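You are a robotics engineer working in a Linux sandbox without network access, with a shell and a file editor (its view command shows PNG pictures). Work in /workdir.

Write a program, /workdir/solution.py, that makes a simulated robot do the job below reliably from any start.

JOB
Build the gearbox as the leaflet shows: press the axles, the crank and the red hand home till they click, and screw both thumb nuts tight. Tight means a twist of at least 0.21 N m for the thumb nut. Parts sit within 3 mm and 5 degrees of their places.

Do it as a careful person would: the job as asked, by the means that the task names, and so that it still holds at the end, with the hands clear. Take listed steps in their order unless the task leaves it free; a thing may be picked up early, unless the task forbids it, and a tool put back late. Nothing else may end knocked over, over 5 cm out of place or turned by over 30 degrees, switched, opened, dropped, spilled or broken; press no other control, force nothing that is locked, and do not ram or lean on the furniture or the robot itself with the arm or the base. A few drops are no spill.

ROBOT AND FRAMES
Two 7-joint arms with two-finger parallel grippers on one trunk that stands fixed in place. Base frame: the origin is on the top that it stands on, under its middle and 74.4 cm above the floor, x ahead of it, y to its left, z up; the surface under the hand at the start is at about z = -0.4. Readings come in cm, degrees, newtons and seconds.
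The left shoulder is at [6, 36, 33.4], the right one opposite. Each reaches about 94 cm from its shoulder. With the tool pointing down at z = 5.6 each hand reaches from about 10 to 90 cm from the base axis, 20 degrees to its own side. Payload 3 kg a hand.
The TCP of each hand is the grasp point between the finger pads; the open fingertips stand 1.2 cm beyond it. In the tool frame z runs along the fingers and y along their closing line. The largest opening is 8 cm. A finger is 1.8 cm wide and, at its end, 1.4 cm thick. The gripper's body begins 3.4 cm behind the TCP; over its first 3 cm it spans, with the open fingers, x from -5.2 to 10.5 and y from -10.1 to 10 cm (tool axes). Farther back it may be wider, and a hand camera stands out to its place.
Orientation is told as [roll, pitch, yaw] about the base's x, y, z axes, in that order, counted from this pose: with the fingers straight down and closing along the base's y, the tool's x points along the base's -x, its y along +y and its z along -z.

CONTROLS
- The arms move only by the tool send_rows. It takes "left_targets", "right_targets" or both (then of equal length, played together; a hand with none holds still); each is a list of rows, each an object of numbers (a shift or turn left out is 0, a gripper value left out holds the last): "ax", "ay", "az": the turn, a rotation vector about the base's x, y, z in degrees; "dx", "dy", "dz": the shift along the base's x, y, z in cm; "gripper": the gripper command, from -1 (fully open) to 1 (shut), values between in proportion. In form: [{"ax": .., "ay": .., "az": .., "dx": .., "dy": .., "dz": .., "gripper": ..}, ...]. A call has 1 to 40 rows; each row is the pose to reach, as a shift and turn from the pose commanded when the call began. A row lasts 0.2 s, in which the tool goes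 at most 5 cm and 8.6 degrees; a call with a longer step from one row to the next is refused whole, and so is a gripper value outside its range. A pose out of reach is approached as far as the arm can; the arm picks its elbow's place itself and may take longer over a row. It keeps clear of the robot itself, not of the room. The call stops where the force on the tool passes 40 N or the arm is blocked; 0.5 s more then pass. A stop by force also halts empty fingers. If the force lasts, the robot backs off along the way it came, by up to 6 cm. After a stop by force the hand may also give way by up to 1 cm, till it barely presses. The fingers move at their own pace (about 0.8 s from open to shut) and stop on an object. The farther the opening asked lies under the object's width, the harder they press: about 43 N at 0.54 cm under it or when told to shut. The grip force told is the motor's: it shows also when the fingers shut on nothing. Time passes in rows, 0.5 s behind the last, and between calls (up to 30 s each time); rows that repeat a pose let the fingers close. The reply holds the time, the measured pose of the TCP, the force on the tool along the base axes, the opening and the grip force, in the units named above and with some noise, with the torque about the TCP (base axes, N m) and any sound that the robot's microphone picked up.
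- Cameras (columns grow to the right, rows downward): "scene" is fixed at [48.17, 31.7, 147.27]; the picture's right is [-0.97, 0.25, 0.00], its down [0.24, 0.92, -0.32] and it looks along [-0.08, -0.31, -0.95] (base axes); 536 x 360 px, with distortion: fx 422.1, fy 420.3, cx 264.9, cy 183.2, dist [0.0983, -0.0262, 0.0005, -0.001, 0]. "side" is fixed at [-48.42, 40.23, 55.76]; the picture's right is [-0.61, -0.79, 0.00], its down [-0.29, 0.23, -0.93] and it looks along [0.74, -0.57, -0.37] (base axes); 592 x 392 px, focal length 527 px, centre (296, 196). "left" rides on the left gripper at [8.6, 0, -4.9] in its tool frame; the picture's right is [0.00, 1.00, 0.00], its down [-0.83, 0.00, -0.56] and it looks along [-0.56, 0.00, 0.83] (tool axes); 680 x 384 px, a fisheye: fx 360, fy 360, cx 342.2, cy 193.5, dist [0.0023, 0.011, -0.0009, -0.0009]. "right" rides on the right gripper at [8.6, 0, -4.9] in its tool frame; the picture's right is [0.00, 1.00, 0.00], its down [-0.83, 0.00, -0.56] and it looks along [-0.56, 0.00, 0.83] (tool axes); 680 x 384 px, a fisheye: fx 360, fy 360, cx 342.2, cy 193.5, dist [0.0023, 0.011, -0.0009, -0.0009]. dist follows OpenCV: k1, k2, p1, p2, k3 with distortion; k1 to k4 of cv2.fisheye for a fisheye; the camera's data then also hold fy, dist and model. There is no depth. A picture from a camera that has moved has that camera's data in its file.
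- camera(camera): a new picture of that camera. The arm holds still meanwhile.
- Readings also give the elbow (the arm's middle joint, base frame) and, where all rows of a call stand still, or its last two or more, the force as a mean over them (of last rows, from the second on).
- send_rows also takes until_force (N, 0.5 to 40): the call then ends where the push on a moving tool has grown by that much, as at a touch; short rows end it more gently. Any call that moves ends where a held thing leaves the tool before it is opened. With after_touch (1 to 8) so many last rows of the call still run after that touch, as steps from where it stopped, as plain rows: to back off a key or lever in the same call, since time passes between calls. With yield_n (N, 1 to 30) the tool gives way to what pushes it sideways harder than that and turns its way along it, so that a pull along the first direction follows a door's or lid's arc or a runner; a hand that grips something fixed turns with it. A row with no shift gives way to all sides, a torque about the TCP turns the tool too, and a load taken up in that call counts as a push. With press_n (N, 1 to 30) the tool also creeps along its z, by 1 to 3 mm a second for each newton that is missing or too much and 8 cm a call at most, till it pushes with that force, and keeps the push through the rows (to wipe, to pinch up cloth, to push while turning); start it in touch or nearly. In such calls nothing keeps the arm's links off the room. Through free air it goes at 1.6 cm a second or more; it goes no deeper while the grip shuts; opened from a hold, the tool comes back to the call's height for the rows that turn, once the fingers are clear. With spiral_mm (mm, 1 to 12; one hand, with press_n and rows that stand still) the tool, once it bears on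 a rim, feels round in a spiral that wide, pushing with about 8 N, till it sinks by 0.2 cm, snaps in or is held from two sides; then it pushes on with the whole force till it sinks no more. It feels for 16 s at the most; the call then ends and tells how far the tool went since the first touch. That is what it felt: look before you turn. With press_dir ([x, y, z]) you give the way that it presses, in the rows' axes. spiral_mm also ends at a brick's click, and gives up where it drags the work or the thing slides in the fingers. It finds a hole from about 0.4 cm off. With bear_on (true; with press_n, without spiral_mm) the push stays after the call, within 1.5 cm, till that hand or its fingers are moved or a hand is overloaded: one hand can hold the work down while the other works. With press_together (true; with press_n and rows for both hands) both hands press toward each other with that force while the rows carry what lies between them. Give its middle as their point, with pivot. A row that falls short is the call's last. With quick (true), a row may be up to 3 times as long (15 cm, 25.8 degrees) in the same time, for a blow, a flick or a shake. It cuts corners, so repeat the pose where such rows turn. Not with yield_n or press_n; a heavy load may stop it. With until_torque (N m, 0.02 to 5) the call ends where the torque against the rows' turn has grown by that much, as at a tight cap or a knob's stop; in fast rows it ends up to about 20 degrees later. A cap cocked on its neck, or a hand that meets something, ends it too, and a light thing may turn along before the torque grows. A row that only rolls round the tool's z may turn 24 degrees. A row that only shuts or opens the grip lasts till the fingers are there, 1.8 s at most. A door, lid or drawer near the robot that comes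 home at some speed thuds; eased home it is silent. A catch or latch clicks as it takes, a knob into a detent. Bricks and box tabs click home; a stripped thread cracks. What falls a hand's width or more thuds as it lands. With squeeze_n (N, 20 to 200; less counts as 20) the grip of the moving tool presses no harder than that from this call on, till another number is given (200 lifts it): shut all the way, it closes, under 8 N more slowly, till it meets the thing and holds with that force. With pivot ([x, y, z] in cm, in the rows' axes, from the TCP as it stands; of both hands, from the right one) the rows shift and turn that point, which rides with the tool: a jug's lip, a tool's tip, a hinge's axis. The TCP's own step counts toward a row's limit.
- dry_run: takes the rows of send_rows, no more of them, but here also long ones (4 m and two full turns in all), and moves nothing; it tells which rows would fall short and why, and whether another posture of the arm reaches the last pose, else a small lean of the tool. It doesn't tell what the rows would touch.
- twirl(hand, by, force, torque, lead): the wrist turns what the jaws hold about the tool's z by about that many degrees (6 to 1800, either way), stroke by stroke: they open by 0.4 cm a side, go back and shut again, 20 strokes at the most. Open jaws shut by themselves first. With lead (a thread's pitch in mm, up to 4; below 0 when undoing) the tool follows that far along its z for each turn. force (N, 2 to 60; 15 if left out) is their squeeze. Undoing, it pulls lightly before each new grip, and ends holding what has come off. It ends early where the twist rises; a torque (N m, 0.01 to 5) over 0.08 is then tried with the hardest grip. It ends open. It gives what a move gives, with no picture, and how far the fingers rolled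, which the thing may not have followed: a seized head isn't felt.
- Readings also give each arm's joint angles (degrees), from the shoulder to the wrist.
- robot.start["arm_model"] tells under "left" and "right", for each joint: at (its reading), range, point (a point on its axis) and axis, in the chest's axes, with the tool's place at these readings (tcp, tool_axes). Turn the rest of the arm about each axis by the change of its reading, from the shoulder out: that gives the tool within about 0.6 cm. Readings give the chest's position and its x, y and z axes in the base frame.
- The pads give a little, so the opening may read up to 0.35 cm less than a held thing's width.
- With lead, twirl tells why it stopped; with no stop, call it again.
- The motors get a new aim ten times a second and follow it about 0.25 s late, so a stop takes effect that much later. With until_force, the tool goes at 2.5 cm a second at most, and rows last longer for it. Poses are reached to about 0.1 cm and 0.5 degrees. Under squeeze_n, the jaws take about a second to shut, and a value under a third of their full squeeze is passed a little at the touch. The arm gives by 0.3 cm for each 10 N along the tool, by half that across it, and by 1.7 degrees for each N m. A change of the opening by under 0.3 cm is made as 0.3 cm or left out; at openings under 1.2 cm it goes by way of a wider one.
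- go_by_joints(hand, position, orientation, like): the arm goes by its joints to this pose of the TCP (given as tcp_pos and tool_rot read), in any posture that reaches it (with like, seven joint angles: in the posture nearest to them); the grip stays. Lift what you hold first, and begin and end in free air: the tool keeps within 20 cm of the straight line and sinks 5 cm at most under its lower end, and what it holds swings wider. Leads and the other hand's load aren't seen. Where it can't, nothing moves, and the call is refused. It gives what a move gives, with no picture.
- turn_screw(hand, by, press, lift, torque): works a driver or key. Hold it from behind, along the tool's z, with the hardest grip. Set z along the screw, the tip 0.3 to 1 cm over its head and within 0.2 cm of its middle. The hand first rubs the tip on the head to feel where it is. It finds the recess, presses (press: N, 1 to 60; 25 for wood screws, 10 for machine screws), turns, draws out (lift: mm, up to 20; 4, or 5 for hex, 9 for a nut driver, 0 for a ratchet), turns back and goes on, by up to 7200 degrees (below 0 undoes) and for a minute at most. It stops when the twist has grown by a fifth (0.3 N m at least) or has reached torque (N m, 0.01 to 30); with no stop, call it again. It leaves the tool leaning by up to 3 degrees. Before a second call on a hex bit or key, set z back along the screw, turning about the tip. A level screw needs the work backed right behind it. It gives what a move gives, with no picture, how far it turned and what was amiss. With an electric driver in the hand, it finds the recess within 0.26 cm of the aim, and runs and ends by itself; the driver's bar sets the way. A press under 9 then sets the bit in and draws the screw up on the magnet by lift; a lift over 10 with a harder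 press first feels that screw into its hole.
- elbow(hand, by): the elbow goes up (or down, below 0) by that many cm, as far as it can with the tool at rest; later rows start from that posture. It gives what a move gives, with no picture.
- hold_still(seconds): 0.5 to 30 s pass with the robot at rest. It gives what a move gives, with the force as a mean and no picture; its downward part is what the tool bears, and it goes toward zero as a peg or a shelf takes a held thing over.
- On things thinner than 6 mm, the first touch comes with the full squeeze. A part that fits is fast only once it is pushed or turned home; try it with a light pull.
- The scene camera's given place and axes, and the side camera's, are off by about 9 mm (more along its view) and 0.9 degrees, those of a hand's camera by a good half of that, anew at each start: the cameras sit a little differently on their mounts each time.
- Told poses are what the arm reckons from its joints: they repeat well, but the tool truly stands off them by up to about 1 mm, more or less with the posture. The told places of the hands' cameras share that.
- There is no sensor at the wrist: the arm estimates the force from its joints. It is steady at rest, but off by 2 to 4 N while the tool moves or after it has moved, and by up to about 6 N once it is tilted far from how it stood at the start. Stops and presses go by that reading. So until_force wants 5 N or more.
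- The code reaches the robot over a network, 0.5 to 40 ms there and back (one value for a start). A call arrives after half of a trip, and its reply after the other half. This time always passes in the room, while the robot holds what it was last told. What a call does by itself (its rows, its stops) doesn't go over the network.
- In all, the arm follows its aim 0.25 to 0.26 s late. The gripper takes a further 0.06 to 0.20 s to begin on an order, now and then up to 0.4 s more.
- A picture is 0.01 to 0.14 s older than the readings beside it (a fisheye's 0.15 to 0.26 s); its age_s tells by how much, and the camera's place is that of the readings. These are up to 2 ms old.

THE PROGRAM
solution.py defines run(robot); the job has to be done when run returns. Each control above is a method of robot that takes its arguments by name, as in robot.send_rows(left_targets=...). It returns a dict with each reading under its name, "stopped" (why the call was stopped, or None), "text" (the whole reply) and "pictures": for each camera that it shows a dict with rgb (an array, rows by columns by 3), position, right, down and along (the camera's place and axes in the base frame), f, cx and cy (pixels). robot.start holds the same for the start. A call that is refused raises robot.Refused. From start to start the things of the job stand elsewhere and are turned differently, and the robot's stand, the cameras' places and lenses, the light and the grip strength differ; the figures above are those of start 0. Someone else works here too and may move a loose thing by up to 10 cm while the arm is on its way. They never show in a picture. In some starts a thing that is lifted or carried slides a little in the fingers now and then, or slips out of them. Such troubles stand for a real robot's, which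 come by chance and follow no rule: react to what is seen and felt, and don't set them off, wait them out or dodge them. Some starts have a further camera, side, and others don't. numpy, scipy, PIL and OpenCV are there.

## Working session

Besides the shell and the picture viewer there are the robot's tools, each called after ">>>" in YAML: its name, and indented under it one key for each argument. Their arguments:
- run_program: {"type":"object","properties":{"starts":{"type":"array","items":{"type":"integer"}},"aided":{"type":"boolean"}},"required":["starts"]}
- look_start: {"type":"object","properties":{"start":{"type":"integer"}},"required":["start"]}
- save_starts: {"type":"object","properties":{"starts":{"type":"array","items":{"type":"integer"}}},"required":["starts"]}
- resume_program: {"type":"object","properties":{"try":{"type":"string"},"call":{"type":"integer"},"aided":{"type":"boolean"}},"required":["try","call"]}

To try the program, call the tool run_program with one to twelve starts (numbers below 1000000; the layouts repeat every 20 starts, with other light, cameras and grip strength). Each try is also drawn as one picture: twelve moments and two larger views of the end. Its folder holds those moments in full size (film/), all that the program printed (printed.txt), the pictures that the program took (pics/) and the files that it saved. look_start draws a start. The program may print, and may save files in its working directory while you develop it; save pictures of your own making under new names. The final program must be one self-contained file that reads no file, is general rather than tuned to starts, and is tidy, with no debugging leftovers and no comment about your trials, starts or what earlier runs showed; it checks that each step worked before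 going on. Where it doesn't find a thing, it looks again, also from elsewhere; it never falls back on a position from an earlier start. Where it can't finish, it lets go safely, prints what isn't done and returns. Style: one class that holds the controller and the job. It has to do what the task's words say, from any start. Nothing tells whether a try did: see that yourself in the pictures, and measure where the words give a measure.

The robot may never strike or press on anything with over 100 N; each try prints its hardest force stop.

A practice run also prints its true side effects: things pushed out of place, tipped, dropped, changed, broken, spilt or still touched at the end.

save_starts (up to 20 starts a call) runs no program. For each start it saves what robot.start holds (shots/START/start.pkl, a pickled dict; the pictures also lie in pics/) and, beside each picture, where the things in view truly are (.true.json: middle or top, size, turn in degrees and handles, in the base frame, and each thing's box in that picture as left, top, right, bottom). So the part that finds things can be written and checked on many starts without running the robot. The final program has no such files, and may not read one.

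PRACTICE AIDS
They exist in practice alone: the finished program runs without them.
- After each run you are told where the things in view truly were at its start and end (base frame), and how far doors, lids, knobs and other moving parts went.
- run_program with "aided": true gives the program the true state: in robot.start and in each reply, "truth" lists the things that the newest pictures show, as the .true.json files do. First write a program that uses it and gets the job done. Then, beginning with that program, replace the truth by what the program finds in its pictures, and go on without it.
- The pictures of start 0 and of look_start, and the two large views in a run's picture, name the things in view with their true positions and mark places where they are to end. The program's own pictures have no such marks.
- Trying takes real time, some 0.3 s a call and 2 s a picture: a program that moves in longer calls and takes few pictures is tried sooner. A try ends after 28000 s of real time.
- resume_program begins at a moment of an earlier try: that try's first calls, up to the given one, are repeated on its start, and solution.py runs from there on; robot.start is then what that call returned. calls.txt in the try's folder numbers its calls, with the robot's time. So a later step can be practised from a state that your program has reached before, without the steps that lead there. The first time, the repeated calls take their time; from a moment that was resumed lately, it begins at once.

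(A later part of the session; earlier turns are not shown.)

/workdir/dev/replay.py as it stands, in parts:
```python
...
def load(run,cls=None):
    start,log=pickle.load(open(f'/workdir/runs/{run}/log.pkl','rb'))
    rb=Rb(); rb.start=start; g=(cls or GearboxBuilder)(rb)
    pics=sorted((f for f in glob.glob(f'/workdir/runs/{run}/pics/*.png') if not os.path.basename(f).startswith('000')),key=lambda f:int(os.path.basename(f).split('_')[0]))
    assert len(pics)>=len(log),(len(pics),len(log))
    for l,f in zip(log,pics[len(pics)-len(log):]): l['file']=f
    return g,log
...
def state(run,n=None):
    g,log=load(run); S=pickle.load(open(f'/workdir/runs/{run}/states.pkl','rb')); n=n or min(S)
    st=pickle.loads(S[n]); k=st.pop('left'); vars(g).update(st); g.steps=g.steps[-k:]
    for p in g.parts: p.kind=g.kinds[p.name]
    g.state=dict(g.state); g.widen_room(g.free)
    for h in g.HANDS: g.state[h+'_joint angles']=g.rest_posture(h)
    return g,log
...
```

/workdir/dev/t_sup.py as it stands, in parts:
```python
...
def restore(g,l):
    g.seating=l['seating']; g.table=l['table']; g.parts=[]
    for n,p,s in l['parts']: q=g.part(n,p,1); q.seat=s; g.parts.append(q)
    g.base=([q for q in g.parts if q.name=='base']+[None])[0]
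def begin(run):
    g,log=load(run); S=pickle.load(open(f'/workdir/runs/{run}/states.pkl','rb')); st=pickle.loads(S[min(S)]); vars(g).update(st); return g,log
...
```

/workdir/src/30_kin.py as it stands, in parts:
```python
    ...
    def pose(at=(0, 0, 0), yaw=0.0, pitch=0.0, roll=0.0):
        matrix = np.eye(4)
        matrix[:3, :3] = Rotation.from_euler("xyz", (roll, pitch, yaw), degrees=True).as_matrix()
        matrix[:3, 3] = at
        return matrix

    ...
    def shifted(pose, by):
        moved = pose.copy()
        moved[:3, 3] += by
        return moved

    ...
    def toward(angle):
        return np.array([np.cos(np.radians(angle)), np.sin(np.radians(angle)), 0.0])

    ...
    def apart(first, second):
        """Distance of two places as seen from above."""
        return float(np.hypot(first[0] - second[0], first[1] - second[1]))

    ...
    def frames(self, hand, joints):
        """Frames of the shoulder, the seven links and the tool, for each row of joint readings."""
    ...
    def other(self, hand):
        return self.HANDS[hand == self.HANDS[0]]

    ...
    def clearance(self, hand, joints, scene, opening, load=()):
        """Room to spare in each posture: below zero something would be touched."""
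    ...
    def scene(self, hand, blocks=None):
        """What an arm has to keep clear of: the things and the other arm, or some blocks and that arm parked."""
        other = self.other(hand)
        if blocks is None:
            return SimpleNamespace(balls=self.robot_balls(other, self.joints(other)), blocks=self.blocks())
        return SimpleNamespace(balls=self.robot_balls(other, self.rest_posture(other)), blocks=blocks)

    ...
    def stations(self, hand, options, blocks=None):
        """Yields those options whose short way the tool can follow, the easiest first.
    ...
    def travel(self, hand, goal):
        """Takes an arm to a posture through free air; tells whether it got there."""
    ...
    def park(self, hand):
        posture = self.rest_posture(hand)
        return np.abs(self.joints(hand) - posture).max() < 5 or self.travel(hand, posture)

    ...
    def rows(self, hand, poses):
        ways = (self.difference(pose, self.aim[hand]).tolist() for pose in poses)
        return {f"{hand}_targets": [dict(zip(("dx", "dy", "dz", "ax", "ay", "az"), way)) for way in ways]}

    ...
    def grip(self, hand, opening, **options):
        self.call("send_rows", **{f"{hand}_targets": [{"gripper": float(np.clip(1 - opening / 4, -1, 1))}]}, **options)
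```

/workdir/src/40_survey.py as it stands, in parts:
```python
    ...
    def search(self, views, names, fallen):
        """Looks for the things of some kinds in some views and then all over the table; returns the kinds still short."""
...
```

```bash
cd /workdir && cat > /tmp/near.py <<'EOF'
import json,glob,os,numpy as np
for d in sorted(glob.glob('/workdir/shots/*'),key=lambda s:int(s.split('/')[-1])%20):
    seen={}
    for f in glob.glob(d+'/pics/*.true.json')+glob.glob(d+'/*.true.json'):
        T=json.load(open(f)); T=T if isinstance(T,list) else T.get('things',T)
        for t in T:
            c=t.get('centre') or t.get('middle') or t.get('top')
            if c is None: continue
            r=min(np.hypot(c[0]-6,c[1]-y) for y in (36,-36))
            if r<15: seen[(t['name'],tuple(np.round(c[:2],1)))]=round(r,1)
    if seen: print(d.split('/')[-1],seen)
EOF
python3 /tmp/near.py; cat dev/replay.py; for f in runs/0*_start*/printed.txt; do python3 - "$f" <<'EOF'
import sys,re,math
t=open(sys.argv[1]).read()
o=[(m[1],m[2],m[3],round(min(math.hypot(float(m[2])-6,float(m[3])-y) for y in (36,-36)),1)) for m in re.finditer(r'^part (.*?) \[ *(\S+) +(\S+) ',t,re.M)]
o=[x for x in o if x[3]<14]
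if o: print(sys.argv[1].split('/')[1],o)
EOF
done
```

```text
60 {('input pinion', (np.float64(13.9), np.float64(-24.0))): np.float64(14.4)}
0 {('input pinion', (np.float64(13.9), np.float64(-24.0))): np.float64(14.4)}
81 {('double gear', (np.float64(11.7), np.float64(23.1))): np.float64(14.1)}
61 {('double gear', (np.float64(11.7), np.float64(23.1))): np.float64(14.1)}
1 {('double gear', (np.float64(11.7), np.float64(23.1))): np.float64(14.1)}
64 {('output gear', (np.float64(11.7), np.float64(-23.5))): np.float64(13.7)}
4 {('output gear', (np.float64(11.7), np.float64(-23.5))): np.float64(13.7)}
67 {('double gear', (np.float64(12.1), np.float64(47.3))): np.float64(12.8)}
7 {('double gear', (np.float64(12.1), np.float64(47.3))): np.float64(12.8)}
72 {('input pinion', (np.float64(7.2), np.float64(49.1))): np.float64(13.2), ('pillar sleeve', (np.float64(16.7), np.float64(27.3))): np.float64(13.8)}
12 {('input pinion', (np.float64(7.2), np.float64(49.1))): np.float64(13.2), ('pillar sleeve', (np.float64(16.7), np.float64(27.3))): np.float64(13.8)}
13 {('medium brass collar', (np.float64(15.6), np.float64(-26.5))): np.float64(13.5)}
73 {('medium brass collar', (np.float64(15.6), np.float64(-26.5))): np.float64(13.5)}
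74 {('steel axle', (np.float64(18.7), np.float64(35.2))): np.float64(12.7), ('steel axle', (np.float64(17.7), np.float64(31.4))): np.float64(12.6), ('steel axle', (np.float64(16.7), np.float64(27.5))): np.float64(13.7)}
14 {('steel axle', (np.float64(18.7), np.float64(35.2))): np.float64(12.7), ('steel axle', (np.float64(17.7), np.float64(31.4))): np.float64(12.6), ('steel axle', (np.float64(16.7), np.float64(27.5))): np.float64(13.7)}
76 {('medium brass collar', (np.float64(9.7), np.float64(-23.2))): np.float64(13.3)}
16 {('medium brass collar', (np.float64(14.4), np.float64(-28.5))): np.float64(11.3)}
18 {('double gear', (np.float64(11.4), np.float64(22.1))): np.float64(14.9)}
78 {('double gear', (np.float64(11.4), np.float64(22.1))): np.float64(14.9)}
79 {('pillar sleeve', (np.float64(18.4), np.float64(-30.7))): np.float64(13.5)}
19 {('pillar sleeve', (np.float64(18.4), np.float64(-30.7))): np.float64(13.5)}
from off import *
import os,json
from PIL import Image
def load(run,cls=None):
    start,log=pickle.load(open(f'/workdir/runs/{run}/log.pkl','rb'))
    rb=Rb(); rb.start=start; g=(cls or GearboxBuilder)(rb)
    pics=sorted((f for f in glob.glob(f'/workdir/runs/{run}/pics/*.png') if not os.path.basename(f).startswith('000')),key=lambda f:int(os.path.basename(f).split('_')[0]))
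    assert len(pics)>=len(log),(len(pics),len(log))
    for l,f in zip(log,pics[len(pics)-len(log):]): l['file']=f
    return g,log
def mk(g,l):
    p=dict(l['pic']); p['rgb']=np.array(Image.open(l['file']).convert('RGB'))
    return g.view(l['hand'],p,l['tool'],l['opening'])
def state(run,n=None):
    g,log=load(run); S=pickle.load(open(f'/workdir/runs/{run}/states.pkl','rb')); n=n or min(S)
    st=pickle.loads(S[n]); k=st.pop('left'); vars(g).update(st); g.steps=g.steps[-k:]
    for p in g.parts: p.kind=g.kinds[p.name]
    g.state=dict(g.state); g.widen_room(g.free)
    for h in g.HANDS: g.state[h+'_joint angles']=g.rest_posture(h)
    return g,log
SURV=sorted(os.path.basename(d) for d in glob.glob('/workdir/runs/02[78]_start*'))
TN={'gearbox base':'base','short brass collar':'short collar','medium brass collar':'medium collar','tall brass collar':'tall collar','input pinion':'pinion','output gear':'green gear','pillar sleeve':'sleeve','wooden bridge':'bridge','scale ring':'ring','steel axle':'axle','thumb nut':'nut','indicator hand':'red hand','crank':'crank','axle holder':'holder','leaflet':'leaflet'}
def tname(t): return TN.get(t['name']) or ('white gear' if t['size'][2]>4 else 'blue gear')
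def truth(log): return [(tname(t),np.array(t['centre']),t) for t in {(t['name'],round(t['centre'][0]),round(t['centre'][1])):t for l in log for t in l['truth'] or []}.values()]
def report(g,T):
    out=[]
    for name,c,t in T:
        d=min([g.apart(p.pose[:3,3],c) for p in g.parts if p.name==name]+[99])
        if d>.45: out.append(f'{name}@{c[:2].round()} {d:.1f}')
    out+=[f'lack {n}' for n in ('nut','crank','red hand','holder') if g.lacking(n)]
    return out,[f'{p.name} {p.belief:.2f}' for p in g.parts if p.belief<.5 and p.name!='axle']
def layout(run):
    g,log=state(run)
    g.parts=[r for r in pickle.load(open('/workdir/data/id.pkl','rb')) if r[0]==run][0][1]
    g.parts=[g.part(p.name,p.pose,p.belief) for p in g.parts]
    g.base=[p for p in g.parts if p.name=='base'][0]
    g.steps=[SimpleNamespace(name=n,x=x,entry=e,home=h,how=w) for n,x,e,h,w in g.STEPS]
    return g
017_start16 [('medium collar', '14.4', '-28.5', 11.3)]
027_start21 [('crank', '11.04', '26.12', 11.1), ('short collar', '19.1', '-37.2', 13.2)]
027_start24 [('green gear', '11.76', '-23.48', 13.8)]
027_start27 [('blue gear', '12.15', '47.19', 12.8)]
027_start28 [('nut', '14.27', '45.87', 12.9)]
027_start31 [('short collar', '13.3', '28.', 10.8)]
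027_start32 [('pinion', '7.24', '49.16', 13.2), ('sleeve', '16.72', '27.3', 13.8)]
028_start33 [('medium collar', '15.6', '-26.5', 13.5)]
028_start34 [('holder', '17.48', '29.73', 13.1), ('axle', '19.01', '35.53', 13.0), ('axle', '17.99', '31.66', 12.8), ('axle', '16.96', '27.79', 13.7)]
028_start36 [('medium collar', '14.4', '-28.5', 11.3)]
028_start39 [('sleeve', '18.34', '-30.75', 13.4)]
029_start48 [('nut', '14.31', '45.92', 12.9)]
030_start24 [('green gear', '11.77', '-23.43', 13.8)]
032_start31 [('short collar', '13.27', '28.07', 10.8)]
036_start16 [('medium collar', '14.35', '-28.53', 11.2)]
036_start4 [('green gear', '11.84', '-23.44', 13.9)]
037_start31 [('short collar', '13.33', '28.08', 10.8)]
039_start16 [('medium collar', '14.39', '-28.51', 11.2)]
039_start21 [('crank', '11.04', '26.12', 11.1), ('short collar', '19.24', '-37.38', 13.3)]
039_start24 [('green gear', '11.76', '-23.47', 13.8)]
039_start36 [('medium collar', '14.37', '-28.62', 11.2)]
041_start12 [('pinion', '7.35', '49.1', 13.2), ('sleeve', '16.76', '27.18', 13.9)]
041_start13 [('medium collar', '15.59', '-26.32', 13.6)]
041_start15 [('nut', '6.23', '23.8', 12.2)]
041_start16 [('medium collar', '14.36', '-28.48', 11.2)]
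041_start21 [('short collar', '19.22', '-37.35', 13.3), ('crank', '11.03', '26.11', 11.1)]
042_start12 [('pinion', '7.29', '49.08', 13.1), ('sleeve', '16.75', '27.23', 13.9)]
042_start13 [('medium collar', '15.64', '-26.37', 13.6)]
042_start15 [('nut', '6.25', '23.8', 12.2)]
042_start16 [('medium collar', '14.36', '-28.55', 11.2)]
042_start21 [('short collar', '19.23', '-37.38', 13.3), ('crank', '11.04', '26.09', 11.1)]
042_start36 [('medium collar', '14.38', '-28.58', 11.2)]
042_start7 [('blue gear', '12.32', '47.14', 12.8)]
043_start101 [('short collar', '19.16', '-37.24', 13.2), ('crank', '10.91', '26.17', 11.0)]
043_start107 [('blue gear', '12.25', '47.17', 12.8)]
043_start108 [('nut', '14.33', '46.03', 13.0)]
043_start112 [('pinion', '7.29', '49.12', 13.2), ('sleeve', '16.71', '27.25', 13.8)]
```

```bash
cd /workdir && for r in 032_start31 037_start31; do echo == $r; grep -v '^    #' runs/$r/printed.txt | grep -v '^part' | awk '/^STEP 4/,/^STEP 6/' | cut -c1-170; tail -3 runs/$r/printed.txt | cut -c1-200; done; awk '/no hand got/{c++} c<1' runs/037_start31/printed.txt | tail -14 | cut -c1-200
```

```text
== 032_start31
part axle [42.12 38.77  0.27] 0.92
END real 203
                                                                                                                                                                                                        
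== 037_start31
    #138 l go_b  [25.56 52.43 69.31] [-0.2 10.  39.9] F [0.8 0.1 0.5] Tz -0.14 op 2.59 0.1  
END t 262.9 real 251
                                                                                                                                                                                                        
part short collar [ 8.26 19.   -0.2 ] 0.91
part sleeve [ -0.2  -14.41  -0.21] 0.86
part sleeve [44.88 52.65 -0.22] 0.85
part nut [-12.35   6.67  -0.2 ] 0.83
part short collar [13.33 28.08 -0.2 ] 0.82
part axle [51.74 45.97  0.25] 0.92
part axle [48.55 43.56  0.25] 0.92
part axle [45.35 41.16  0.25] 0.92
part axle [42.15 38.76  0.25] 0.92
The gearbox is built.
    #137 l go_b  [44.21 32.56 42.85] [-22.2   0.3 -94.9] F [-0.5 -0.8  2.7] Tz 0.15 op 2.59 0.1  
    #138 l go_b  [25.56 52.43 69.31] [-0.2 10.  39.9] F [0.8 0.1 0.5] Tz -0.14 op 2.59 0.1  
END t 262.9 real 251
                                                                                                                                                                                                        
```

```bash
cd /workdir && awk '/fingers missed the short/,0' runs/043_start107/printed.txt | grep -v 'look$' | cut -c1-210 | head -70
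```

```text
Setback: the fingers missed the short collar.
    #259 l send  [25.56 52.42 69.33] [ 0.2 10.2 40. ] F [0.2 0.  1. ] Tz -0.03 op 7.98 0.0  
    #260 r go_b  [ 41.51 -22.01  33.69] [-6.5 27.3 13.7] F [ 0.  -2.8  1.9] Tz -0.04 op 3.59 0.0  
    #261 r go_b  [ 31.08 -40.43  69.29] [  0.1   9.8 -10. ] F [ 1.5 -2.3  1.4] Tz -0.02 op 3.59 0.0  
    #262 l go_b  [54.48 22.57 46.3 ] [ -3.4   3.6 -60.2] F [-0.9  1.   1.5] Tz -0.11 op 7.98 0.0  
    #263 l go_b  [ 25.01 -17.27  17.52] [  -0.1   -0.1 -160. ] F [-0.2  0.3  1.2] Tz -0.15 op 7.98 0.0  
    #266 l go_b  [11.41 -9.45 17.56] [  0.1   0.  -80.1] F [-1.5  0.   1.8] Tz -0.2 op 7.98 0.1  
    #269 l go_b  [ 22.13 -19.59  15.6 ] [   0.    -0.2 -140. ] F [-1.5  0.6  0.9] Tz -0.11 op 7.98 0.1  
    #272 l go_b  [ 26.28 -26.2   14.32] [ -15.4   -9.4 -157.5] F [-0.3 -1.3  1.6] Tz -0.03 op 7.98 0.1  
    #272 REFUSED go_by_joints it found no way there; nothing moved
    #273 l send  [ 22.72 -33.3   15.01] [ -1.2  -2.9 149.5] F [-1.8  0.4  0.3] Tz -0.05 op 7.98 0.1  {'left hand out of reach, approached as far as the arm can': 'row 33 (row 33: the arm would meet the other ar
    #273 REFUSED go_by_joints it found no way there; nothing moved
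    #274 l send  [ 22.72 -33.3   15.  ] [ -1.2  -2.9 149.5] F [-1.8  0.4  0.4] Tz -0.06 op 7.98 0.0  {'left hand out of reach, approached as far as the arm can': 'row 1 (row 1: the arm would meet the other arm;
    #275 l go_b  [ 38.8  -36.82  18.9 ] [  3.7  20.8 175.1] F [-1.5  0.3  2.4] Tz -0.27 op 7.98 0.0  
    #276 l go_b  [ 37.1  -14.36  10.12] [ -16.9   42.  -147.2] F [-2.5  0.   2.7] Tz -0.33 op 7.98 0.1  
    #277 l go_b  [36.64  7.93 21.05] [  6.2  40.3 -57.2] F [ 0.5 -0.9  2.9] Tz -0.05 op 7.98 0.0  
    #277 REFUSED go_by_joints it found no way there; nothing moved
    #278 l send  [27.97 -5.6  15.78] [ 20.    8.6 -57.8] F [-0.5  0.4  1.1] Tz -0.1 op 7.98 0.1  
    #279 l send  [  7.   -14.34  15.44] [  1.8 -19.3 -60.6] F [-1.   0.   1.3] Tz -0.07 op 7.98 0.1  
    #280 l send  [  5.75 -14.4   15.53] [ -0.1 -19.8 -59.8] F [-1.2 -0.5  1.8] Tz 0.02 op 7.98 0.1  
  located short collar [ 13.49 -21.52  -0.44] -> [ 13.02 -27.18  -0.45] up 1.0 belief 0.91
    #283 r send  [ 31.16 -40.4   69.34] [ 0.  10.  -9.9] F [ 0.8 -2.3  3. ] Tz 0.02 op 8.0 0.1  
    #284 l go_b  [51.34 18.65 44.62] [ 24.3   3.4 -33.4] F [-1.  -1.   2.8] Tz -0.14 op 7.98 0.1  
    #285 l go_b  [25.54 52.5  69.28] [-0.1 10.  40.1] F [-0.6 -0.8  1.6] Tz -0.08 op 7.98 0.1  
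    #286 r go_b  [ 39.88 -19.92  33.17] [ 3.  30.8 33.7] F [ 0.7 -3.7  2.5] Tz 0.01 op 8.0 0.2  
    #287 r go_b  [ 16.46 -23.61   6.74] [ 0.  50.2 75.2] F [-0.9 -0.4  1.9] Tz 0.32 op 8.0 0.1  
    #288 r send  [ 15.75 -26.31   4.37] [ 0.1 50.2 75.1] F [-0.2 -1.2  1.5] Tz 0.24 op 8.0 0.0  
    #289 r send {'until_force': 7} [ 15.74 -26.34   1.39] [ 0.  50.2 75.1] F [-0.2 -1.5  1.1] Tz 0.33 op 8.0 0.1  
    #290 r send {'until_force': 15} [ 18.76 -28.39   1.38] [ 0.1 50.2 75.2] F [-1.4 -1.5  0.9] Tz 0.36 op 8.0 0.1  
    #291 r send  [ 18.75 -28.43   3.33] [ 0.1 50.  75.2] F [-0.6 -1.4  0.7] Tz 0.03 op 8.0 0.0  {'right hand out of reach, approached as far as the arm can': "row 2 (row 2: the arm would meet the robot's body; 
Setback: no hand got at the short collar.
    #292 r go_b  [ 42.06 -21.72  29.14] [ 2.3 31.  32.6] F [-2.3 -2.2  3. ] Tz -0.03 op 8.0 0.0  
    #293 r go_b  [ 31.13 -40.42  69.34] [  0.   10.1 -10.2] F [ 0.7 -0.4  1.5] Tz 0.13 op 8.0 0.1  
    #294 l go_b  [57.35 21.46 47.91] [ -3.6   3.8 -60.4] F [-1.  -1.1  1.6] Tz -0.07 op 7.98 0.0  
    #295 l go_b  [ 27.06 -24.64  17.52] [   0.2    0.2 -160. ] F [-1.7  0.8  2.4] Tz -0.07 op 7.98 0.0  
    #298 l go_b  [ 23.83 -15.14  17.41] [   0.4    0.1 -160. ] F [-2.  -1.2  0.3] Tz 0.05 op 7.98 0.1  
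    #299 l go_b  [ 12.83 -13.65  17.59] [  0.2 -20.1 -80.2] F [-0.8 -1.4  1.4] Tz 0.03 op 7.98 0.0  
  located short collar [ 15.5  -28.88  -0.45] -> [ 14.47 -29.08  -0.45] up 1.0 belief 0.88
    #302 l go_b  [53.28 18.47 43.12] [  0.8  -5.  -19. ] F [-2.  -1.1  1.4] Tz 0.08 op 7.98 0.0  
    #303 l go_b  [25.58 52.37 69.29] [ 0.  10.  39.8] F [ 0.1 -0.8  0.2] Tz -0.07 op 7.98 0.1  
    #304 r go_b  [ 42.14 -26.25  34.31] [-5.1 30.1 19.4] F [ 0.2 -3.4  1.6] Tz 0.03 op 8.0 0.1  
    #305 r go_b  [ 18.86 -26.36   6.76] [ 0.  50.  60.1] F [-0.2 -2.1  1.7] Tz 0.17 op 8.0 0.1  
    #306 r send  [ 17.51 -28.82   4.36] [-0.1 50.  59.8] F [ 0.  -2.7  2. ] Tz 0.27 op 8.0 0.1  
    #307 r send {'until_force': 7} [ 17.51 -28.8    4.26] [-0.1 50.  59.8] F [-0.2 -2.   1.5] Tz 0.29 op 8.0 0.1  {'right hand out of reach, approached as far as the arm can': "row 1 (row 1: the arm would meet 
    #308 r send  [ 17.52 -28.79   4.27] [-0.1 50.  59.8] F [-0.1 -2.   1.4] Tz 0.3 op 8.0 0.1  {'right hand out of reach, approached as far as the arm can': "row 1 (row 1: the arm would meet the robot's body; s
    #309 r send {'until_force': 7} [ 17.51 -28.8    4.27] [-0.1 50.  59.8] F [-0.1 -2.   1.2] Tz 0.29 op 8.0 0.2  {'right hand out of reach, approached as far as the arm can': "row 1 (row 1: the arm would meet 
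    #310 r send  [ 17.47 -28.84   7.25] [-0.1 49.8 59.8] F [-1.3 -1.2  0.6] Tz 0.15 op 8.0 0.1  
Setback: no hand got at the short collar.
    #311 r go_b  [ 40.62 -25.    32.1 ] [ 5.1 31.7 26.8] F [-0.4 -1.5  2.2] Tz -0.14 op 8.0 0.0  
    #312 r go_b  [ 31.15 -40.43  69.35] [  0.2   9.9 -10.2] F [ 0.  -0.4  1.8] Tz 0.0 op 8.0 0.0  
    #313 l go_b  [57.15 20.99 47.79] [ -3.5   3.8 -60.2] F [-1.9  0.6  2.4] Tz -0.02 op 7.98 0.0  
    #314 l go_b  [ 26.03 -24.88  17.5 ] [  -0.1    0.2 -159.8] F [ 0.2 -1.3  1.4] Tz -0.04 op 7.98 0.0  
    #317 l go_b  [ 33.07 -19.47  16.51] [  12.5    0.3 -137.6] F [-2.2 -1.6  1. ] Tz 0.01 op 7.98 0.0  
    #317 REFUSED go_by_joints it found no way there; nothing moved
    #318 l send  [ 18.97 -17.07  17.52] [  10.   -14.5 -102. ] F [-1.9 -0.8  0.6] Tz 0.07 op 7.98 0.1  
    #319 l send  [ 11.8  -13.87  17.55] [  0.  -20.2 -80.1] F [-0.6 -1.   1. ] Tz -0.06 op 7.98 0.1  
  located short collar [ 14.47 -29.08  -0.45] -> [ 14.48 -29.05  -0.45] up 1.0 belief 0.89
    #322 l go_b  [53.18 17.94 43.04] [ -0.4  -5.  -19. ] F [-1.1 -1.5  1.5] Tz -0.02 op 7.98 0.1  
    #323 l go_b  [25.62 52.5  69.27] [ 0.   9.8 40.1] F [-0.6 -0.1  0.1] Tz -0.12 op 7.98 0.1  
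    #324 r go_b  [ 41.96 -25.71  31.15] [-23.   34.1  10. ] F [-1.3 -2.9  1.7] Tz 0.31 op 8.0 0.0  
    #325 r go_b  [ 18.98 -26.32   6.74] [ 0.  50.1 59.9] F [-1.2 -3.3  1.8] Tz 0.19 op 8.0 0.1  
    #326 r send  [ 17.48 -28.85   4.32] [ 0.1 50.1 59.8] F [-1.4 -1.3  1.6] Tz 0.29 op 8.0 0.1  
    #327 r send {'until_force': 7} [ 17.49 -28.83   1.3 ] [ 0.  50.1 59.8] F [-0.4 -2.3  2.2] Tz 0.32 op 8.0 0.0  
    #328 r send {'until_force': 15} [ 21.37 -34.22   1.42] [ 0.3 50.1 60. ] F [ 0.4 -2.   2.3] Tz 0.15 op 8.0 0.0  
    #329 r send  [ 21.37 -34.25   4.35] [ 0.1 50.  59.8] F [-1.1 -2.4  1.2] Tz -0.03 op 8.0 0.0  
Setback: no hand got at the short collar.
    #330 r go_b  [ 43.89 -28.56  33.03] [-22.4  27.4  12.7] F [-1.2 -1.7  1.7] Tz 0.08 op 8.0 0.1  
    #331 r go_b  [ 31.12 -40.41  69.38] [ -0.2   9.9 -10.2] F [ 0.9 -1.5  1.4] Tz -0.03 op 8.0 0.0  
    #332 l go_b  [59.55 21.27 49.33] [ -3.2   3.5 -60.2] F [-1.3 -1.5  0.8] Tz -0.15 op 7.98 0.1  
    #333 l go_b  [ 29.52 -29.73  17.54] [  -0.1   -0.1 -159.9] F [-0.9 -0.7  1.8] Tz -0.12 op 7.98 0.0  
```

```bash
cd /workdir && cat dev/fresh_dry.py; cat dev/t_dry2.py | head -40; cat mk.sh; cat dev/patch.py; cat dev/fresh_hook.py; sed -n 143,156p src/30_kin.py
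```

```text
import pickle
self.steps=[]; R=[]
def dry(h,bearing,pitch,z):
    a=self.shoulder[h]*(1,1,0)+self.toward(bearing)*24+(0,0,z); b=a-self.toward(bearing)*16
    T=self.pose(a,bearing+180*(pitch<0),pitch)@self.DOWN
    hi=self.shifted(T,self.toward(bearing)*4+(0,0,13))
    s=next(self.stations(h,[SimpleNamespace(way=[hi],cost=0)],self.scene(h),self.opening(h)),None)
    if not s or not self.travel(h,s.joints): print('no station',bearing,pitch); return
    P=[T]+[self.shifted(T,(b-a)*(k+40)/78) for k in range(39)]
    rows=[dict(zip(("dx","dy","dz","ax","ay","az"),self.difference(p,self.aim[h]).tolist())) for p in P]
    r=self.robot.dry_run(**{h+'_targets':rows}); print('DRY',h,bearing,pitch,r['text'][r['text'].find('('):][:200])
    R.append((h,P,self.joints(h),bearing,pitch,{k:v for k,v in r.items() if k!='pictures'}))
self.park('right'); self.grip('left',2.6)
for bearing in (-135,-110,-90,-70,-50,-25,0,25,50,90):
    for pitch in (20,35,50,62,-24): dry('left',bearing,pitch,1.)
    dry('left',bearing,45,5.); dry('left',bearing,45,10.)
pickle.dump(R,open('dry.pkl','wb'))
from why import *
import re
g,log=load('032_start31'); g.walls=np.array([[1,0,-500.]]); g.margin[:]=99
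for h,P,J,b,pi,r in pickle.load(open('/workdir/runs/032_start31/dry.pkl','rb')):
    m=re.search(r'\(row (\d+): ([^;]*)',r['text']); k=int(m[1])-2 if m else 39; k=max(k,0)
    j=J
    for p in P[:k+1]:
        n=g.nearest_posture(h,p,j); j=n if n is not None else j
    fr=g.frames(h,j); a=g.arm_balls(fr); t=g.tool_balls(np.array([P[k]]),2.6); ob=g.robot_balls(h,j); L=g.ARM[:,0]
    gap=lambda x,B: g.ball_gap(*x,B[:,:3],B[:,3])[0]
    print(b,pi,P[k][2,3],'r %.1f'%g.apart(P[k][:3,3],g.shoulder[h]),(m[2] if m else 'free')[-22:],'l0 %.1f l12 %.1f wr %.1f'%(gap(t,ob[:2]),gap(t,ob[2:11]),gap((a[0][:,L>=5],a[1][L>=5]),ob[:11])),j[[1,3,5]].round())
#!/bin/sh
cd /workdir; cat src/*.py > solution.py; [ "$1" = final ] || cat dev/tail.py >> solution.py; python3 -c "exec(open('/workdir/solution.py').read())"
self.rng=np.random.default_rng(int(abs(self.table)*1e6)); self.drop=.3
        dx, dy = points[:, :1] - x, points[:, 1:2] - y
        cos, sin = np.cos(np.radians(yaw)), np.sin(np.radians(yaw))
        beside = np.hypot(np.maximum(np.abs(dx * cos + dy * sin) - half_length, 0),
                          np.maximum(np.abs(dy * cos - dx * sin) - half_width, 0)) - rounding
        return np.hypot(np.maximum(beside, 0), np.maximum(points[:, 2:] - top, 0)).min(1, initial=99)

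    def room_gap(self, centres, radii, blocks):
        """Least distance of each set of balls from the table, the walls, the leaflet and the things."""
        height = centres[..., 2] - self.table
        feet = centres[..., :2] - self.LEAN * height[..., None] * self.backward
        leaflet = np.maximum(0.93 * self.margin[self.cells(feet)] - 0.7 - 0.05 * height, height - self.LEAFLET_TOP)
        gaps = np.min([height + 0.3, leaflet, -(centres[..., :2] @ self.walls[:, :2].T + self.walls[:, 2]).max(-1)], 0)
        if len(blocks):
            low = centres[..., 2] - radii < blocks[:, -1].max() + 4
```

```bash
cd /workdir && rm -rf /tmp/src_043 && cp -r src /tmp/src_043 && cat > dev/fresh.py <<'EOF'
self.skip=set(range(20)); self.early=False
def dry(h,foot,bearing,pitch,z,op):
    self.park(self.other(h)); self.grip(h,op)
    a=self.shoulder[foot]*(1,1,0)+self.toward(bearing)*20+(0,0,z); b=a-self.toward(bearing)*14
    T=self.pose(a,bearing,pitch)@self.DOWN
    hi=self.shifted(T,self.toward(bearing)*2+(0,0,8))
    s=next(self.stations(h,[SimpleNamespace(way=[hi],cost=0,opening=op)]),None)
    if not s or not self.travel(h,s.joints): print('no station',bearing,pitch); return
    P=[T]+[self.shifted(T,-self.toward(bearing)*(6.2+.2*k)) for k in range(39)]
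    r=self.robot.dry_run(**self.rows(h,P)); self.n+=1; m=re.search(r'\(row (\d+): ([^;]*)',r['text'])
    print('DRY',h,foot,bearing,pitch,z,op,m and (round(self.apart(P[int(m[1])-1][:3,3],self.shoulder[foot]),1),m[2]))
for bearing in (-60,-30):
    for pitch,z,op in ((80,8,0),(80,8,8),(70,5,0),(56,2,0),(56,2,8)): dry('right','left',bearing,pitch,z,op)
EOF
./mk.sh
```

```text
(no output)
```

>>> run_program:
  starts: [31]
  aided: true

```text
start 31: the program ran to its end; ended at 157 s after 109 calls; force stops 0; side effects: none; picture: runs/044_start31/film.png
truly, at the start (base frame, cm): gearbox base middle [25.1, 24.3, 5.1], turned -130.0 degrees; short brass collar middle [13.3, 28.0, 0.2], turned -107.0 degrees; short brass collar middle [8.2, 18.9, 0.2], turned -35.0 degrees; medium brass collar middle [-10.7, -11.3, 0.8], turned -155.0 degrees; tall brass collar middle [6.3, 14.0, 1.3], turned -20.0 degrees; input pinion middle [45.1, 62.5, 3.2], turned -134.0 degrees; double gear middle [11.8, 1.9, 1.9], turned -37.0 degrees; double gear middle [23.9, 47.8, 1.3], turned -88.0 degrees; output gear middle [9.5, -12.1, 2.4], turned 30.0 degrees; pillar sleeve middle [44.8, 52.6, 2.4], turned -64.0 degrees; pillar sleeve middle [-0.3, -14.6, 2.4], turned -143.0 degrees; wooden bridge middle [39.8, 15.0, 0.2], turned -116.0 degrees; scale ring middle [38.2, -15.3, 0.2], turned -145.0 degrees; steel axle middle [51.6, 45.9, 4.1], turned 127.0 degrees; steel axle middle [48.5, 43.5, 4.1], turned 127.0 degrees; steel axle middle [45.3, 41.1, 4.1], turned 127.0 degrees
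truly, at the end (base frame, cm): gearbox base middle [23.7, 22.8, 5.1], turned -132.0 degrees; short brass collar middle [13.3, 28.0, 0.2], turned -107.0 degrees; short brass collar middle [8.2, 18.9, 0.2], turned -35.0 degrees; medium brass collar middle [-10.7, -11.3, 0.8], turned -155.0 degrees; tall brass collar middle [6.3, 14.0, 1.3], turned -20.0 degrees; input pinion middle [45.1, 62.5, 3.2], turned -134.0 degrees; double gear middle [11.8, 1.9, 1.9], turned -37.0 degrees; double gear middle [23.9, 47.8, 1.3], turned -88.0 degrees; output gear middle [9.5, -12.1, 2.4], turned 30.0 degrees; pillar sleeve middle [44.8, 52.6, 2.4], turned -64.0 degrees; pillar sleeve middle [-0.3, -14.6, 2.4], turned -143.0 degrees; wooden bridge middle [39.8, 15.0, 0.2], turned -116.0 degrees; scale ring middle [38.2, -15.3, 0.2], turned -145.0 degrees; steel axle middle [51.6, 45.9, 4.1], turned 127.0 degrees; steel axle middle [48.5, 43.5, 4.1], turned 127.0 degrees; steel axle middle [45.3, 41.1, 4.1], turned 127.0 degrees
```

```bash
cd /workdir && grep -v '^    #' runs/044_start31/printed.txt | grep -v '^part' | cut -c1-200; grep -n '^table' -B3 runs/044_start31/printed.txt | cut -c1-150
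```

```text
  feel 0 2.0 -> 0.116
DRY right left -60 80 8 0 (11.4, "the arm would meet the robot's body")
DRY right left -60 80 8 8 (10.6, "the arm would meet the robot's body")
DRY right left -60 70 5 0 (11.6, "the arm would meet the robot's body")
no station -60 56
DRY right left -60 56 2 8 (11.4, "the arm would meet the robot's body")
no station -30 80
no station -30 80
DRY right left -30 70 5 0 (11.6, "the arm would meet the robot's body")
DRY right left -30 56 2 0 (11.4, "the arm would meet the robot's body")
DRY right left -30 56 2 8 (11.4, "the arm would meet the robot's body")
table -0.14
The gearbox is built.
END t 157.0 real 162
                                                                                                                                                                                                        
94-    #105 r send  [25.07 24.99  9.99] [  0.2  56.  -29.6] F [-2.9 -1.4 -2.3] Tz -0.55 op 7.99 0.1  
95-    #106 r go_b  [25.07 24.99  9.99] [  0.2  56.  -29.6] F [-2.8 -1.4 -2.3] Tz -0.54 op 7.99 0.1  
96-DRY right left -30 56 2 8 (11.4, "the arm would meet the robot's body")
97:table -0.14
```

```bash
cd /workdir && cat > /tmp/d3.py <<'EOF'
import pickle,re,numpy as np
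for h,P,J,b,pi,r in pickle.load(open('/workdir/runs/032_start31/dry.pkl','rb')):
    m=re.search(r'\(row (\d+): ([^;]*)',r['text']); k=int(m[1])-2 if m else 39; k=max(k,0)
    T=P[k]; tips=np.array([(x,y,1.2) for x in(-.9,.9) for y in(-1.3,1.3)])@T[:3,:3].T+T[:3,3]
    rr=np.hypot(tips[:,0]-6,tips[:,1]-36)
    if rr.min()<12.5: print(b,pi,'z',T[2,3],'r %.1f'%np.hypot(T[0,3]-6,T[1,3]-36),'tip r %.1f z %.1f'%(rr.min(),tips[rr.argmin(),2]),(m[2] if m else 'free')[-22:])
EOF
python3 /tmp/d3.py; grep '^    #' runs/044_start31/printed.txt | tail -42 | cut -c1-150
```

```text
-70 50 z 1.0 r 12.7 tip r 11.3 z 0.9  meet the robot's body
-70 62 z 1.0 r 10.5 tip r 9.1 z 1.2  meet the robot's body
-70 45 z 5.0 r 13.1 tip r 11.7 z 4.8  meet the robot's body
-70 45 z 10.0 r 11.7 tip r 10.3 z 9.8  meet the robot's body
-50 50 z 1.0 r 12.7 tip r 11.3 z 0.9  meet the robot's body
-50 62 z 1.0 r 10.5 tip r 9.1 z 1.2  meet the robot's body
-50 45 z 5.0 r 13.1 tip r 11.7 z 4.8  meet the robot's body
-50 45 z 10.0 r 11.7 tip r 10.3 z 9.8  meet the robot's body
-25 50 z 1.0 r 12.7 tip r 11.3 z 0.9  meet the robot's body
-25 62 z 1.0 r 10.5 tip r 9.1 z 1.2  meet the robot's body
-25 45 z 5.0 r 13.1 tip r 11.7 z 4.8  meet the robot's body
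-25 45 z 10.0 r 11.7 tip r 10.3 z 9.8  meet the robot's body
0 50 z 1.0 r 12.3 tip r 10.9 z 0.9  meet the robot's body
0 62 z 1.0 r 10.3 tip r 8.9 z 1.2  meet the robot's body
0 45 z 5.0 r 12.9 tip r 11.5 z 4.8  meet the robot's body
0 45 z 10.0 r 11.5 tip r 10.1 z 9.8  meet the robot's body
25 50 z 1.0 r 12.1 tip r 10.7 z 0.9  meet the robot's body
25 62 z 1.0 r 9.8 tip r 8.5 z 1.2  meet the robot's body
25 45 z 5.0 r 12.5 tip r 11.1 z 4.8  meet the robot's body
25 45 z 10.0 r 11.3 tip r 9.9 z 9.8  meet the robot's body
50 50 z 1.0 r 11.7 tip r 10.3 z 0.9  meet the robot's body
50 62 z 1.0 r 9.4 tip r 8.1 z 1.2  meet the robot's body
50 45 z 5.0 r 12.3 tip r 10.9 z 4.8  meet the robot's body
50 45 z 10.0 r 10.9 tip r 9.5 z 9.8  meet the robot's body
90 35 z 1.0 r 13.7 tip r 12.4 z 0.5  meet the robot's body
90 50 z 1.0 r 11.3 tip r 9.9 z 0.9  meet the robot's body
90 62 z 1.0 r 9.0 tip r 7.7 z 1.2  meet the robot's body
90 45 z 5.0 r 11.7 tip r 10.3 z 4.8  meet the robot's body
90 45 z 10.0 r 10.3 tip r 8.9 z 9.8  meet the robot's body
    #64 look
    #65 l go_b  [36.77 17.38 15.97] [ -0.1   0.1 148.7] F [1. 0. 2.] Tz 0.02 op 7.99 0.0  
    #67 look
    #67 support 0.91
    #67 support 0.72
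    #67 support 0.87
    #67 support 0.89
    #68 r send  [ 31.14 -31.56  69.29] [-0.1  9.9 10.1] F [-2.3 -1.3 -0.1] Tz -0.11 op 0.0 23.3  
    #69 l go_b  [48.24 39.4  42.25] [ -4.8   0.3 -85.3] F [ 1.5 -1.8  2.5] Tz 0.02 op 7.99 0.0  
    #70 l go_b  [25.55 52.42 69.3 ] [ 0.   9.9 40. ] F [0.5 1.  2.5] Tz 0.16 op 7.99 0.1  
    #71 r go_b  [ 32.57 -14.82  61.18] [-13.1  18.   30.3] F [-3.4  0.   0.9] Tz 0.06 op 0.0 23.6  
    #72 r go_b  [25.09 24.36  7.42] [  0.1  -0.1 155. ] F [-0.7 -0.2 -0.7] Tz -0.02 op 0.0 22.9  
    #74 look
    #74 support 0.86
    #75 r send {'until_force': 7} [25.14 24.39  3.96] [  0.1  -0.1 154.9] F [-1.1 -0.8  0.7] Tz -0.03 op 0.0 23.4  
    #76 r send {'until_force': 7} [25.18 24.42  3.04] [  0.1  -0.1 154.9] F [-1.  -1.4  1.2] Tz -0.06 op 0.0 23.0 the force on the tool changed by as 
    #77 r send  [25.17 24.42  3.26] [  0.1  -0.1 154.9] F [-1.1 -0.9  0.4] Tz -0.13 op 0.0 23.4  
    #78 r send {'until_force': 7} [25.16 24.39  3.06] [  0.1  -0.1 154.9] F [-1.3 -1.1  1.2] Tz 0.04 op 0.0 23.1 the force on the tool changed by as m
    #79 r send  [25.15 24.38  7.31] [  0.1  -0.1 154.9] F [-1.1 -0.7 -0.3] Tz -0.09 op 0.0 22.9  
    #80 r send  [25.15 24.41  7.33] [  0.1  -0.1 154.9] F [-1.1 -0.6  0.1] Tz -0.07 op 0.0 23.3  
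    #81 r go_b  [20.75 26.85 24.65] [75.5 64.  40.4] F [-2.1 -0.2 -3.2] Tz -0.64 op 0.0 23.2  
    #82 r go_b  [17.01 16.9  15.96] [  0.4  80.3 -59.7] F [-1.7 -0.4 -3.6] Tz -0.5 op 0.0 23.5  
    #84 r send  [17.   16.92 15.96] [  0.7  80.3 -59.4] F [-1.9 -0.9 -3.8] Tz -0.43 op 7.99 0.1  
    #85 r go_b  [18.2  22.8  22.98] [  0.5  80.1 -59.6] F [-0.7 -1.7 -3.7] Tz -0.47 op 7.99 0.2  
    #86 r go_b  [17.02 16.95 15.98] [  0.7  80.4 -59.5] F [-1.7 -1.1 -2.8] Tz -0.39 op 7.99 0.1  
    #88 r send  [16.98 16.93 15.98] [ -0.8  80.  -60.9] F [-1.1 -1.3 -3.3] Tz -0.39 op 0.0 22.8  
    #89 r go_b  [18.18 22.83 22.94] [ -1.6  80.  -61.5] F [-1.6 -1.2 -3.6] Tz -0.5 op 0.0 23.7  
    #90 r go_b  [17.02 16.98 12.98] [  0.4  69.9 -59.7] F [-1.2  0.1 -3.3] Tz -0.36 op 0.0 23.8  
    #92 r send  [17.04 16.98 12.98] [  0.3  69.9 -59.9] F [-1.1  0.1 -3.3] Tz -0.35 op 0.0 23.7  
    #93 r send  [17.01 16.94 12.98] [  0.3  69.9 -59.9] F [-1.6 -0.1 -3.8] Tz -0.44 op 7.99 0.1  
    #94 r go_b  [17.03 16.89  9.92] [ -0.5  56.  -60.6] F [-1.4 -1.1 -2. ] Tz -0.27 op 7.99 0.0  
    #96 r send  [17.05 16.92  9.97] [ -0.1  56.1 -60.1] F [-1.6 -1.4 -2.8] Tz -0.44 op 0.0 23.9  
    #97 r send  [16.92 17.   10.06] [  0.   56.1 -60.2] F [-1.6 -0.2 -0.1] Tz -0.52 op 7.99 0.0  
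    #98 r send  [16.96 16.97 10.01] [ -0.1  55.9 -60.1] F [-2.  -1.9 -3.1] Tz -0.52 op 0.0 23.6  
    #99 r go_b  [24.26 22.49  6.  ] [  0.1 -45.  130.1] F [-1.2 -1.1 -3.4] Tz -0.34 op 0.0 23.4  
    #100 r go_b  [25.08 25.   12.96] [ -0.4  70.  -30.5] F [-2.1 -0.7 -1.8] Tz -0.6 op 0.0 23.8  
    #102 r send  [25.07 24.99 12.95] [ -0.2  70.  -30.2] F [-2.1 -0.8 -1.8] Tz -0.61 op 0.0 22.9  
    #103 r go_b  [25.08 24.99 10.02] [  0.2  56.  -29.7] F [-3.  -1.4 -1.8] Tz -0.55 op 0.0 24.0  
    #105 r send  [25.07 24.99  9.99] [  0.2  56.  -29.6] F [-2.9 -1.4 -2.3] Tz -0.55 op 7.99 0.1  
    #106 r go_b  [25.07 24.99  9.99] [  0.2  56.  -29.6] F [-2.8 -1.4 -2.3] Tz -0.54 op 7.99 0.1  
    #108 r go_b  [31.59  4.11 31.73] [-27.7   6.8  -3.8] F [-2.9  0.6  0.9] Tz 0.11 op 7.99 0.0  
    #109 r go_b  [ 31.14 -31.59  69.32] [ 0.1 10.  10.1] F [-0.8 -1.  -0.3] Tz -0.08 op 7.99 0.1  
```

```bash
cd /workdir && sed -n '81p;99,100p' runs/044_start31/calls.txt | cut -c1-400; cat dev/t_sup.py | head -24; cat dev/off.py | head -20
```

```text
81 118.7 s go_by_joints
99 143.9 s go_by_joints
100 147.8 s go_by_joints
from replay import *
def restore(g,l):
    g.seating=l['seating']; g.table=l['table']; g.parts=[]
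    for n,p,s in l['parts']: q=g.part(n,p,1); q.seat=s; g.parts.append(q)
    g.base=([q for q in g.parts if q.name=='base']+[None])[0]
def begin(run):
    g,log=load(run); S=pickle.load(open(f'/workdir/runs/{run}/states.pkl','rb')); st=pickle.loads(S[min(S)]); vars(g).update(st); return g,log
if __name__=='__main__':
  g,log=begin(sys.argv[1])
  for l in log:
    if l['by'].startswith('sight_base') and l['n']<int(sys.argv[2]):
        restore(g,l); v=mk(g,l); B=g.base.pose; sh=g.shape(g.base.kind,B); t=time.time()
        if l['held'] is not None: sh['cover']=sh.get('cover',[])+[g.apply(np.linalg.inv(B)@l['tool']@l['held'],s) for s in g.solids(g.kinds[l['cur']].shape)]
        sp=(0.3,0.3,0.1,0,0,0.7); P0=g.fit([v],g.base.kind.shape,B,sp,(6,3,2)); P=g.fit([v],sh,B,sp,(6,3,2)); t=time.time()-t
        def tr(d):
            Q=P@g.pose(d); return g.support(v,sh,g.fit([v],sh,Q,sp,(6,3,2)))
        print(l['n'],l['cur'],l['held'] is not None,g.difference(P,P0)[[0,1,5]].round(2),round(g.support(v,sh,P),2),np.round([tr(d) for d in ((1,0,0),(-2,0,0),(5.45,0,0),(0,1,0),(0,-3,0))],2),f'{t:.1f}s')
import pickle,numpy as np,sys,cv2,glob,time
sys.path.insert(0,'/workdir/dev')
np.set_printoptions(suppress=True,linewidth=200,precision=3)
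exec(''.join(open(f).read() for f in sorted(glob.glob('/workdir/src/*.py'))))
STARTS=[s for s in range(20) if s!=9]
class Rb:
    class Refused(Exception): pass
def blank(st=None):
    g=GearboxBuilder.__new__(GearboxBuilder); g.seating={h:np.eye(4) for h in g.HANDS}
    return g
def data(s): return pickle.load(open(f'/workdir/data/views{s}.pkl','rb'))
PAL=dict(grey=(200,200,200),blue=(0,0,255),green=(0,200,0),brown=(140,60,140),orange=(255,130,0),red=(255,0,0),brass=(255,255,0),black=(0,130,130),steel=(255,120,255))
def classes(g,v):
    im=np.zeros_like(v.rgb); im[g.mask(v,'wood')>0]=(50,40,30)
    for c,col in PAL.items(): im[g.mask(v,c)>0]=col
    return im
def sheet(ims,cols,out='/workdir/v/a.png',scale=1):
    h=max(i.shape[0] for i in ims); w=max(i.shape[1] for i in ims)
    W=np.zeros((h*((len(ims)+cols-1)//cols),w*cols,3),'uint8')
    for i,im in enumerate(ims): W[i//cols*h:i//cols*h+im.shape[0],i%cols*w:i%cols*w+im.shape[1]]=im
```

```bash
cd /workdir && grep -H 'located base' runs/0[34]*/printed.txt | cut -c1-150; grep -v '^    #' runs/037_start31/printed.txt | grep -v '^part' | head; ls runs/037_start31; python3 - <<'EOF'
import pickle
for r in ('027_start31','032_start31','037_start31','044_start31'):
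    s,log=pickle.load(open(f'/workdir/runs/{r}/log.pkl','rb'))
    print(r,sorted({tuple(t['centre']) for l in log for t in l['truth'] or [] if t['name']=='gearbox base'}))
EOF
```

```text
runs/034_start20/printed.txt:  located base [ 25.82 -18.62  -0.68] -> [ 25.79 -17.97  -0.67] up 1.0 belief 0.39
runs/034_start20/printed.txt:  located base [ 25.72 -17.94  -0.63] -> [ 25.81 -17.34  -0.65] up 1.0 belief 0.38
runs/034_start20/printed.txt:  located base [ 25.77 -16.7   -0.64] -> [ 25.83 -16.13  -0.69] up 1.0 belief 0.38
runs/034_start20/printed.txt:  located base [ 25.89 -16.18  -0.63] -> [ 25.77 -15.68  -0.7 ] up 1.0 belief 0.39
runs/034_start20/printed.txt:  located base [ 25.9  -15.85  -0.66] -> [ 25.76 -15.27  -0.67] up 1.0 belief 0.38
runs/034_start20/printed.txt:  located base [ 25.83 -15.36  -0.58] -> [ 25.74 -14.69  -0.66] up 1.0 belief 0.46
runs/036_start4/printed.txt:  located base [29.89 16.91 -0.96] -> [29.81 16.94 -0.96] up 1.0 belief 0.99
runs/039_start21/printed.txt:  located base [28.69  2.77 -0.79] -> [28.71  2.7  -0.79] up 1.0 belief 0.99
runs/039_start41/printed.txt:  located base [27.7  32.72 -0.05] -> [27.66 32.69 -0.05] up 1.0 belief 0.99
runs/039_start41/printed.txt:  located base [27.7  32.71 -0.05] -> [29.32 32.84 -0.05] up 1.0 belief 0.98
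runs/041_start18/printed.txt:  located base [ 28.2  -10.24  -0.08] -> [ 28.23 -10.24  -0.08] up 1.0 belief 0.97
runs/041_start21/printed.txt:  located base [28.7   2.68 -0.79] -> [28.7   2.69 -0.79] up 1.0 belief 0.9
runs/043_start100/printed.txt:  located base [ 25.77 -18.65  -0.34] -> [ 25.75 -18.66  -0.34] up 1.0 belief 0.86
runs/043_start102/printed.txt:  located base [ 26.64 -31.25  -0.18] -> [ 26.63 -31.32  -0.18] up 1.0 belief 0.72
runs/043_start102/printed.txt:  located base [ 26.65 -31.23  -0.18] -> [ 26.65 -31.28  -0.18] up 1.0 belief 0.86
runs/043_start108/printed.txt:  located base [30.56 22.72 -0.82] -> [30.57 22.7  -0.82] up 1.0 belief 0.92
  feel 0 2.0 -> 0.021
  TOUCH 0 1.24
  TOUCH 45 1.46
  TOUCH none 55
  TOUCH none 62
  TOUCH none 70
  TOUCH none 80
  TOUCH -20 1.46
  TOUCH -28 1.47
  TOUCH -36 1.62
calls.txt
film
film.png
log.pkl
pics
printed.txt
solution.py
states.pkl
027_start31 [(25.1, 24.3, 5.1)]
032_start31 [(25.1, 24.3, 5.1)]
037_start31 [(25.1, 24.3, 5.1)]
044_start31 [(25.1, 24.3, 5.1)]
```

```bash
cd /workdir && cat > dev/t_hit.py <<'EOF'
from t_sup import *
g,log=begin('027_start31') if 0 else load('044_start31'); restore(g,log[-1]); g.walls=np.array([[1,0,-500.]]); g.margin[:]=99
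g.state=dict(g.state); h='right'
g.state['left_joint angles']=np.array([-40,-30,0,90,0,130,0.]); g.state['right_joint angles']=log[-1]['joints'][h]
sc=g.scene(h)
def st(bearing,pitch,z,op):
    a=g.shoulder['left']*(1,1,0)+g.toward(bearing)*22+(0,0,z+8); T=g.pose(a,bearing,pitch)@g.DOWN
    return next(g.stations(h,[SimpleNamespace(way=[T],cost=0,opening=op)]),None)
A=st(-60,56,2,8).joints; g.state['right_joint angles']=A; B=st(-30,70,5,0).joints; print(A,B)
rng=np.random.default_rng(0)
for k in range(200):
    mix=rng.random((120,1)); N=A+mix*(B-A)+rng.normal(0,22,(120,7)); d=np.linalg.norm(g.frames(h,N)[:,-1,:3,3]-(24.26,22.49,6),axis=1)
    if d.min()<.5: print(k,d.min(),N[d.argmin()])
for s in np.linspace(0,1,21):
    J=A+s*(B-A); print(round(s,2),g.frames(h,J)[0,-1,:3,3],g.clearance(h,J,sc,0))
EOF
OMP_NUM_THREADS=1 python3 dev/t_hit.py
```

```text
[   7.131   57.912   47.369  136.967  -59.785  -19.94  -205.957] [  0.499  77.827  68.178 106.95    2.142  42.823  75.661]
0.0 [17.    16.947 10.   ] [-0.163]
0.05 [18.011 17.782  9.337] [0.67]
0.1 [18.97  18.534  8.724] [1.309]
0.15 [19.867 19.208  8.165] [1.669]
0.2 [20.694 19.809  7.666] [1.66]
0.25 [21.445 20.344  7.231] [2.568]
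0.3 [22.115 20.822  6.866] [2.197]
0.35 [22.701 21.249  6.578] [2.087]
0.4 [23.202 21.634  6.374] [2.334]
0.45 [23.62  21.984  6.261] [2.096]
0.5 [23.958 22.307  6.247] [1.517]
0.55 [24.22 22.61  6.34] [2.099]
0.6 [24.416 22.899  6.547] [3.303]
0.65 [24.554 23.178  6.876] [2.761]
0.7 [24.646 23.452  7.334] [2.238]
0.75 [24.704 23.724  7.925] [2.402]
0.8 [24.744 23.993  8.654] [3.009]
0.85 [24.782 24.258  9.526] [3.537]
0.9 [24.834 24.518 10.541] [5.045]
0.95 [24.919 24.768 11.7  ] [5.157]
1.0 [25.053 25.    13.   ] [4.101]
```

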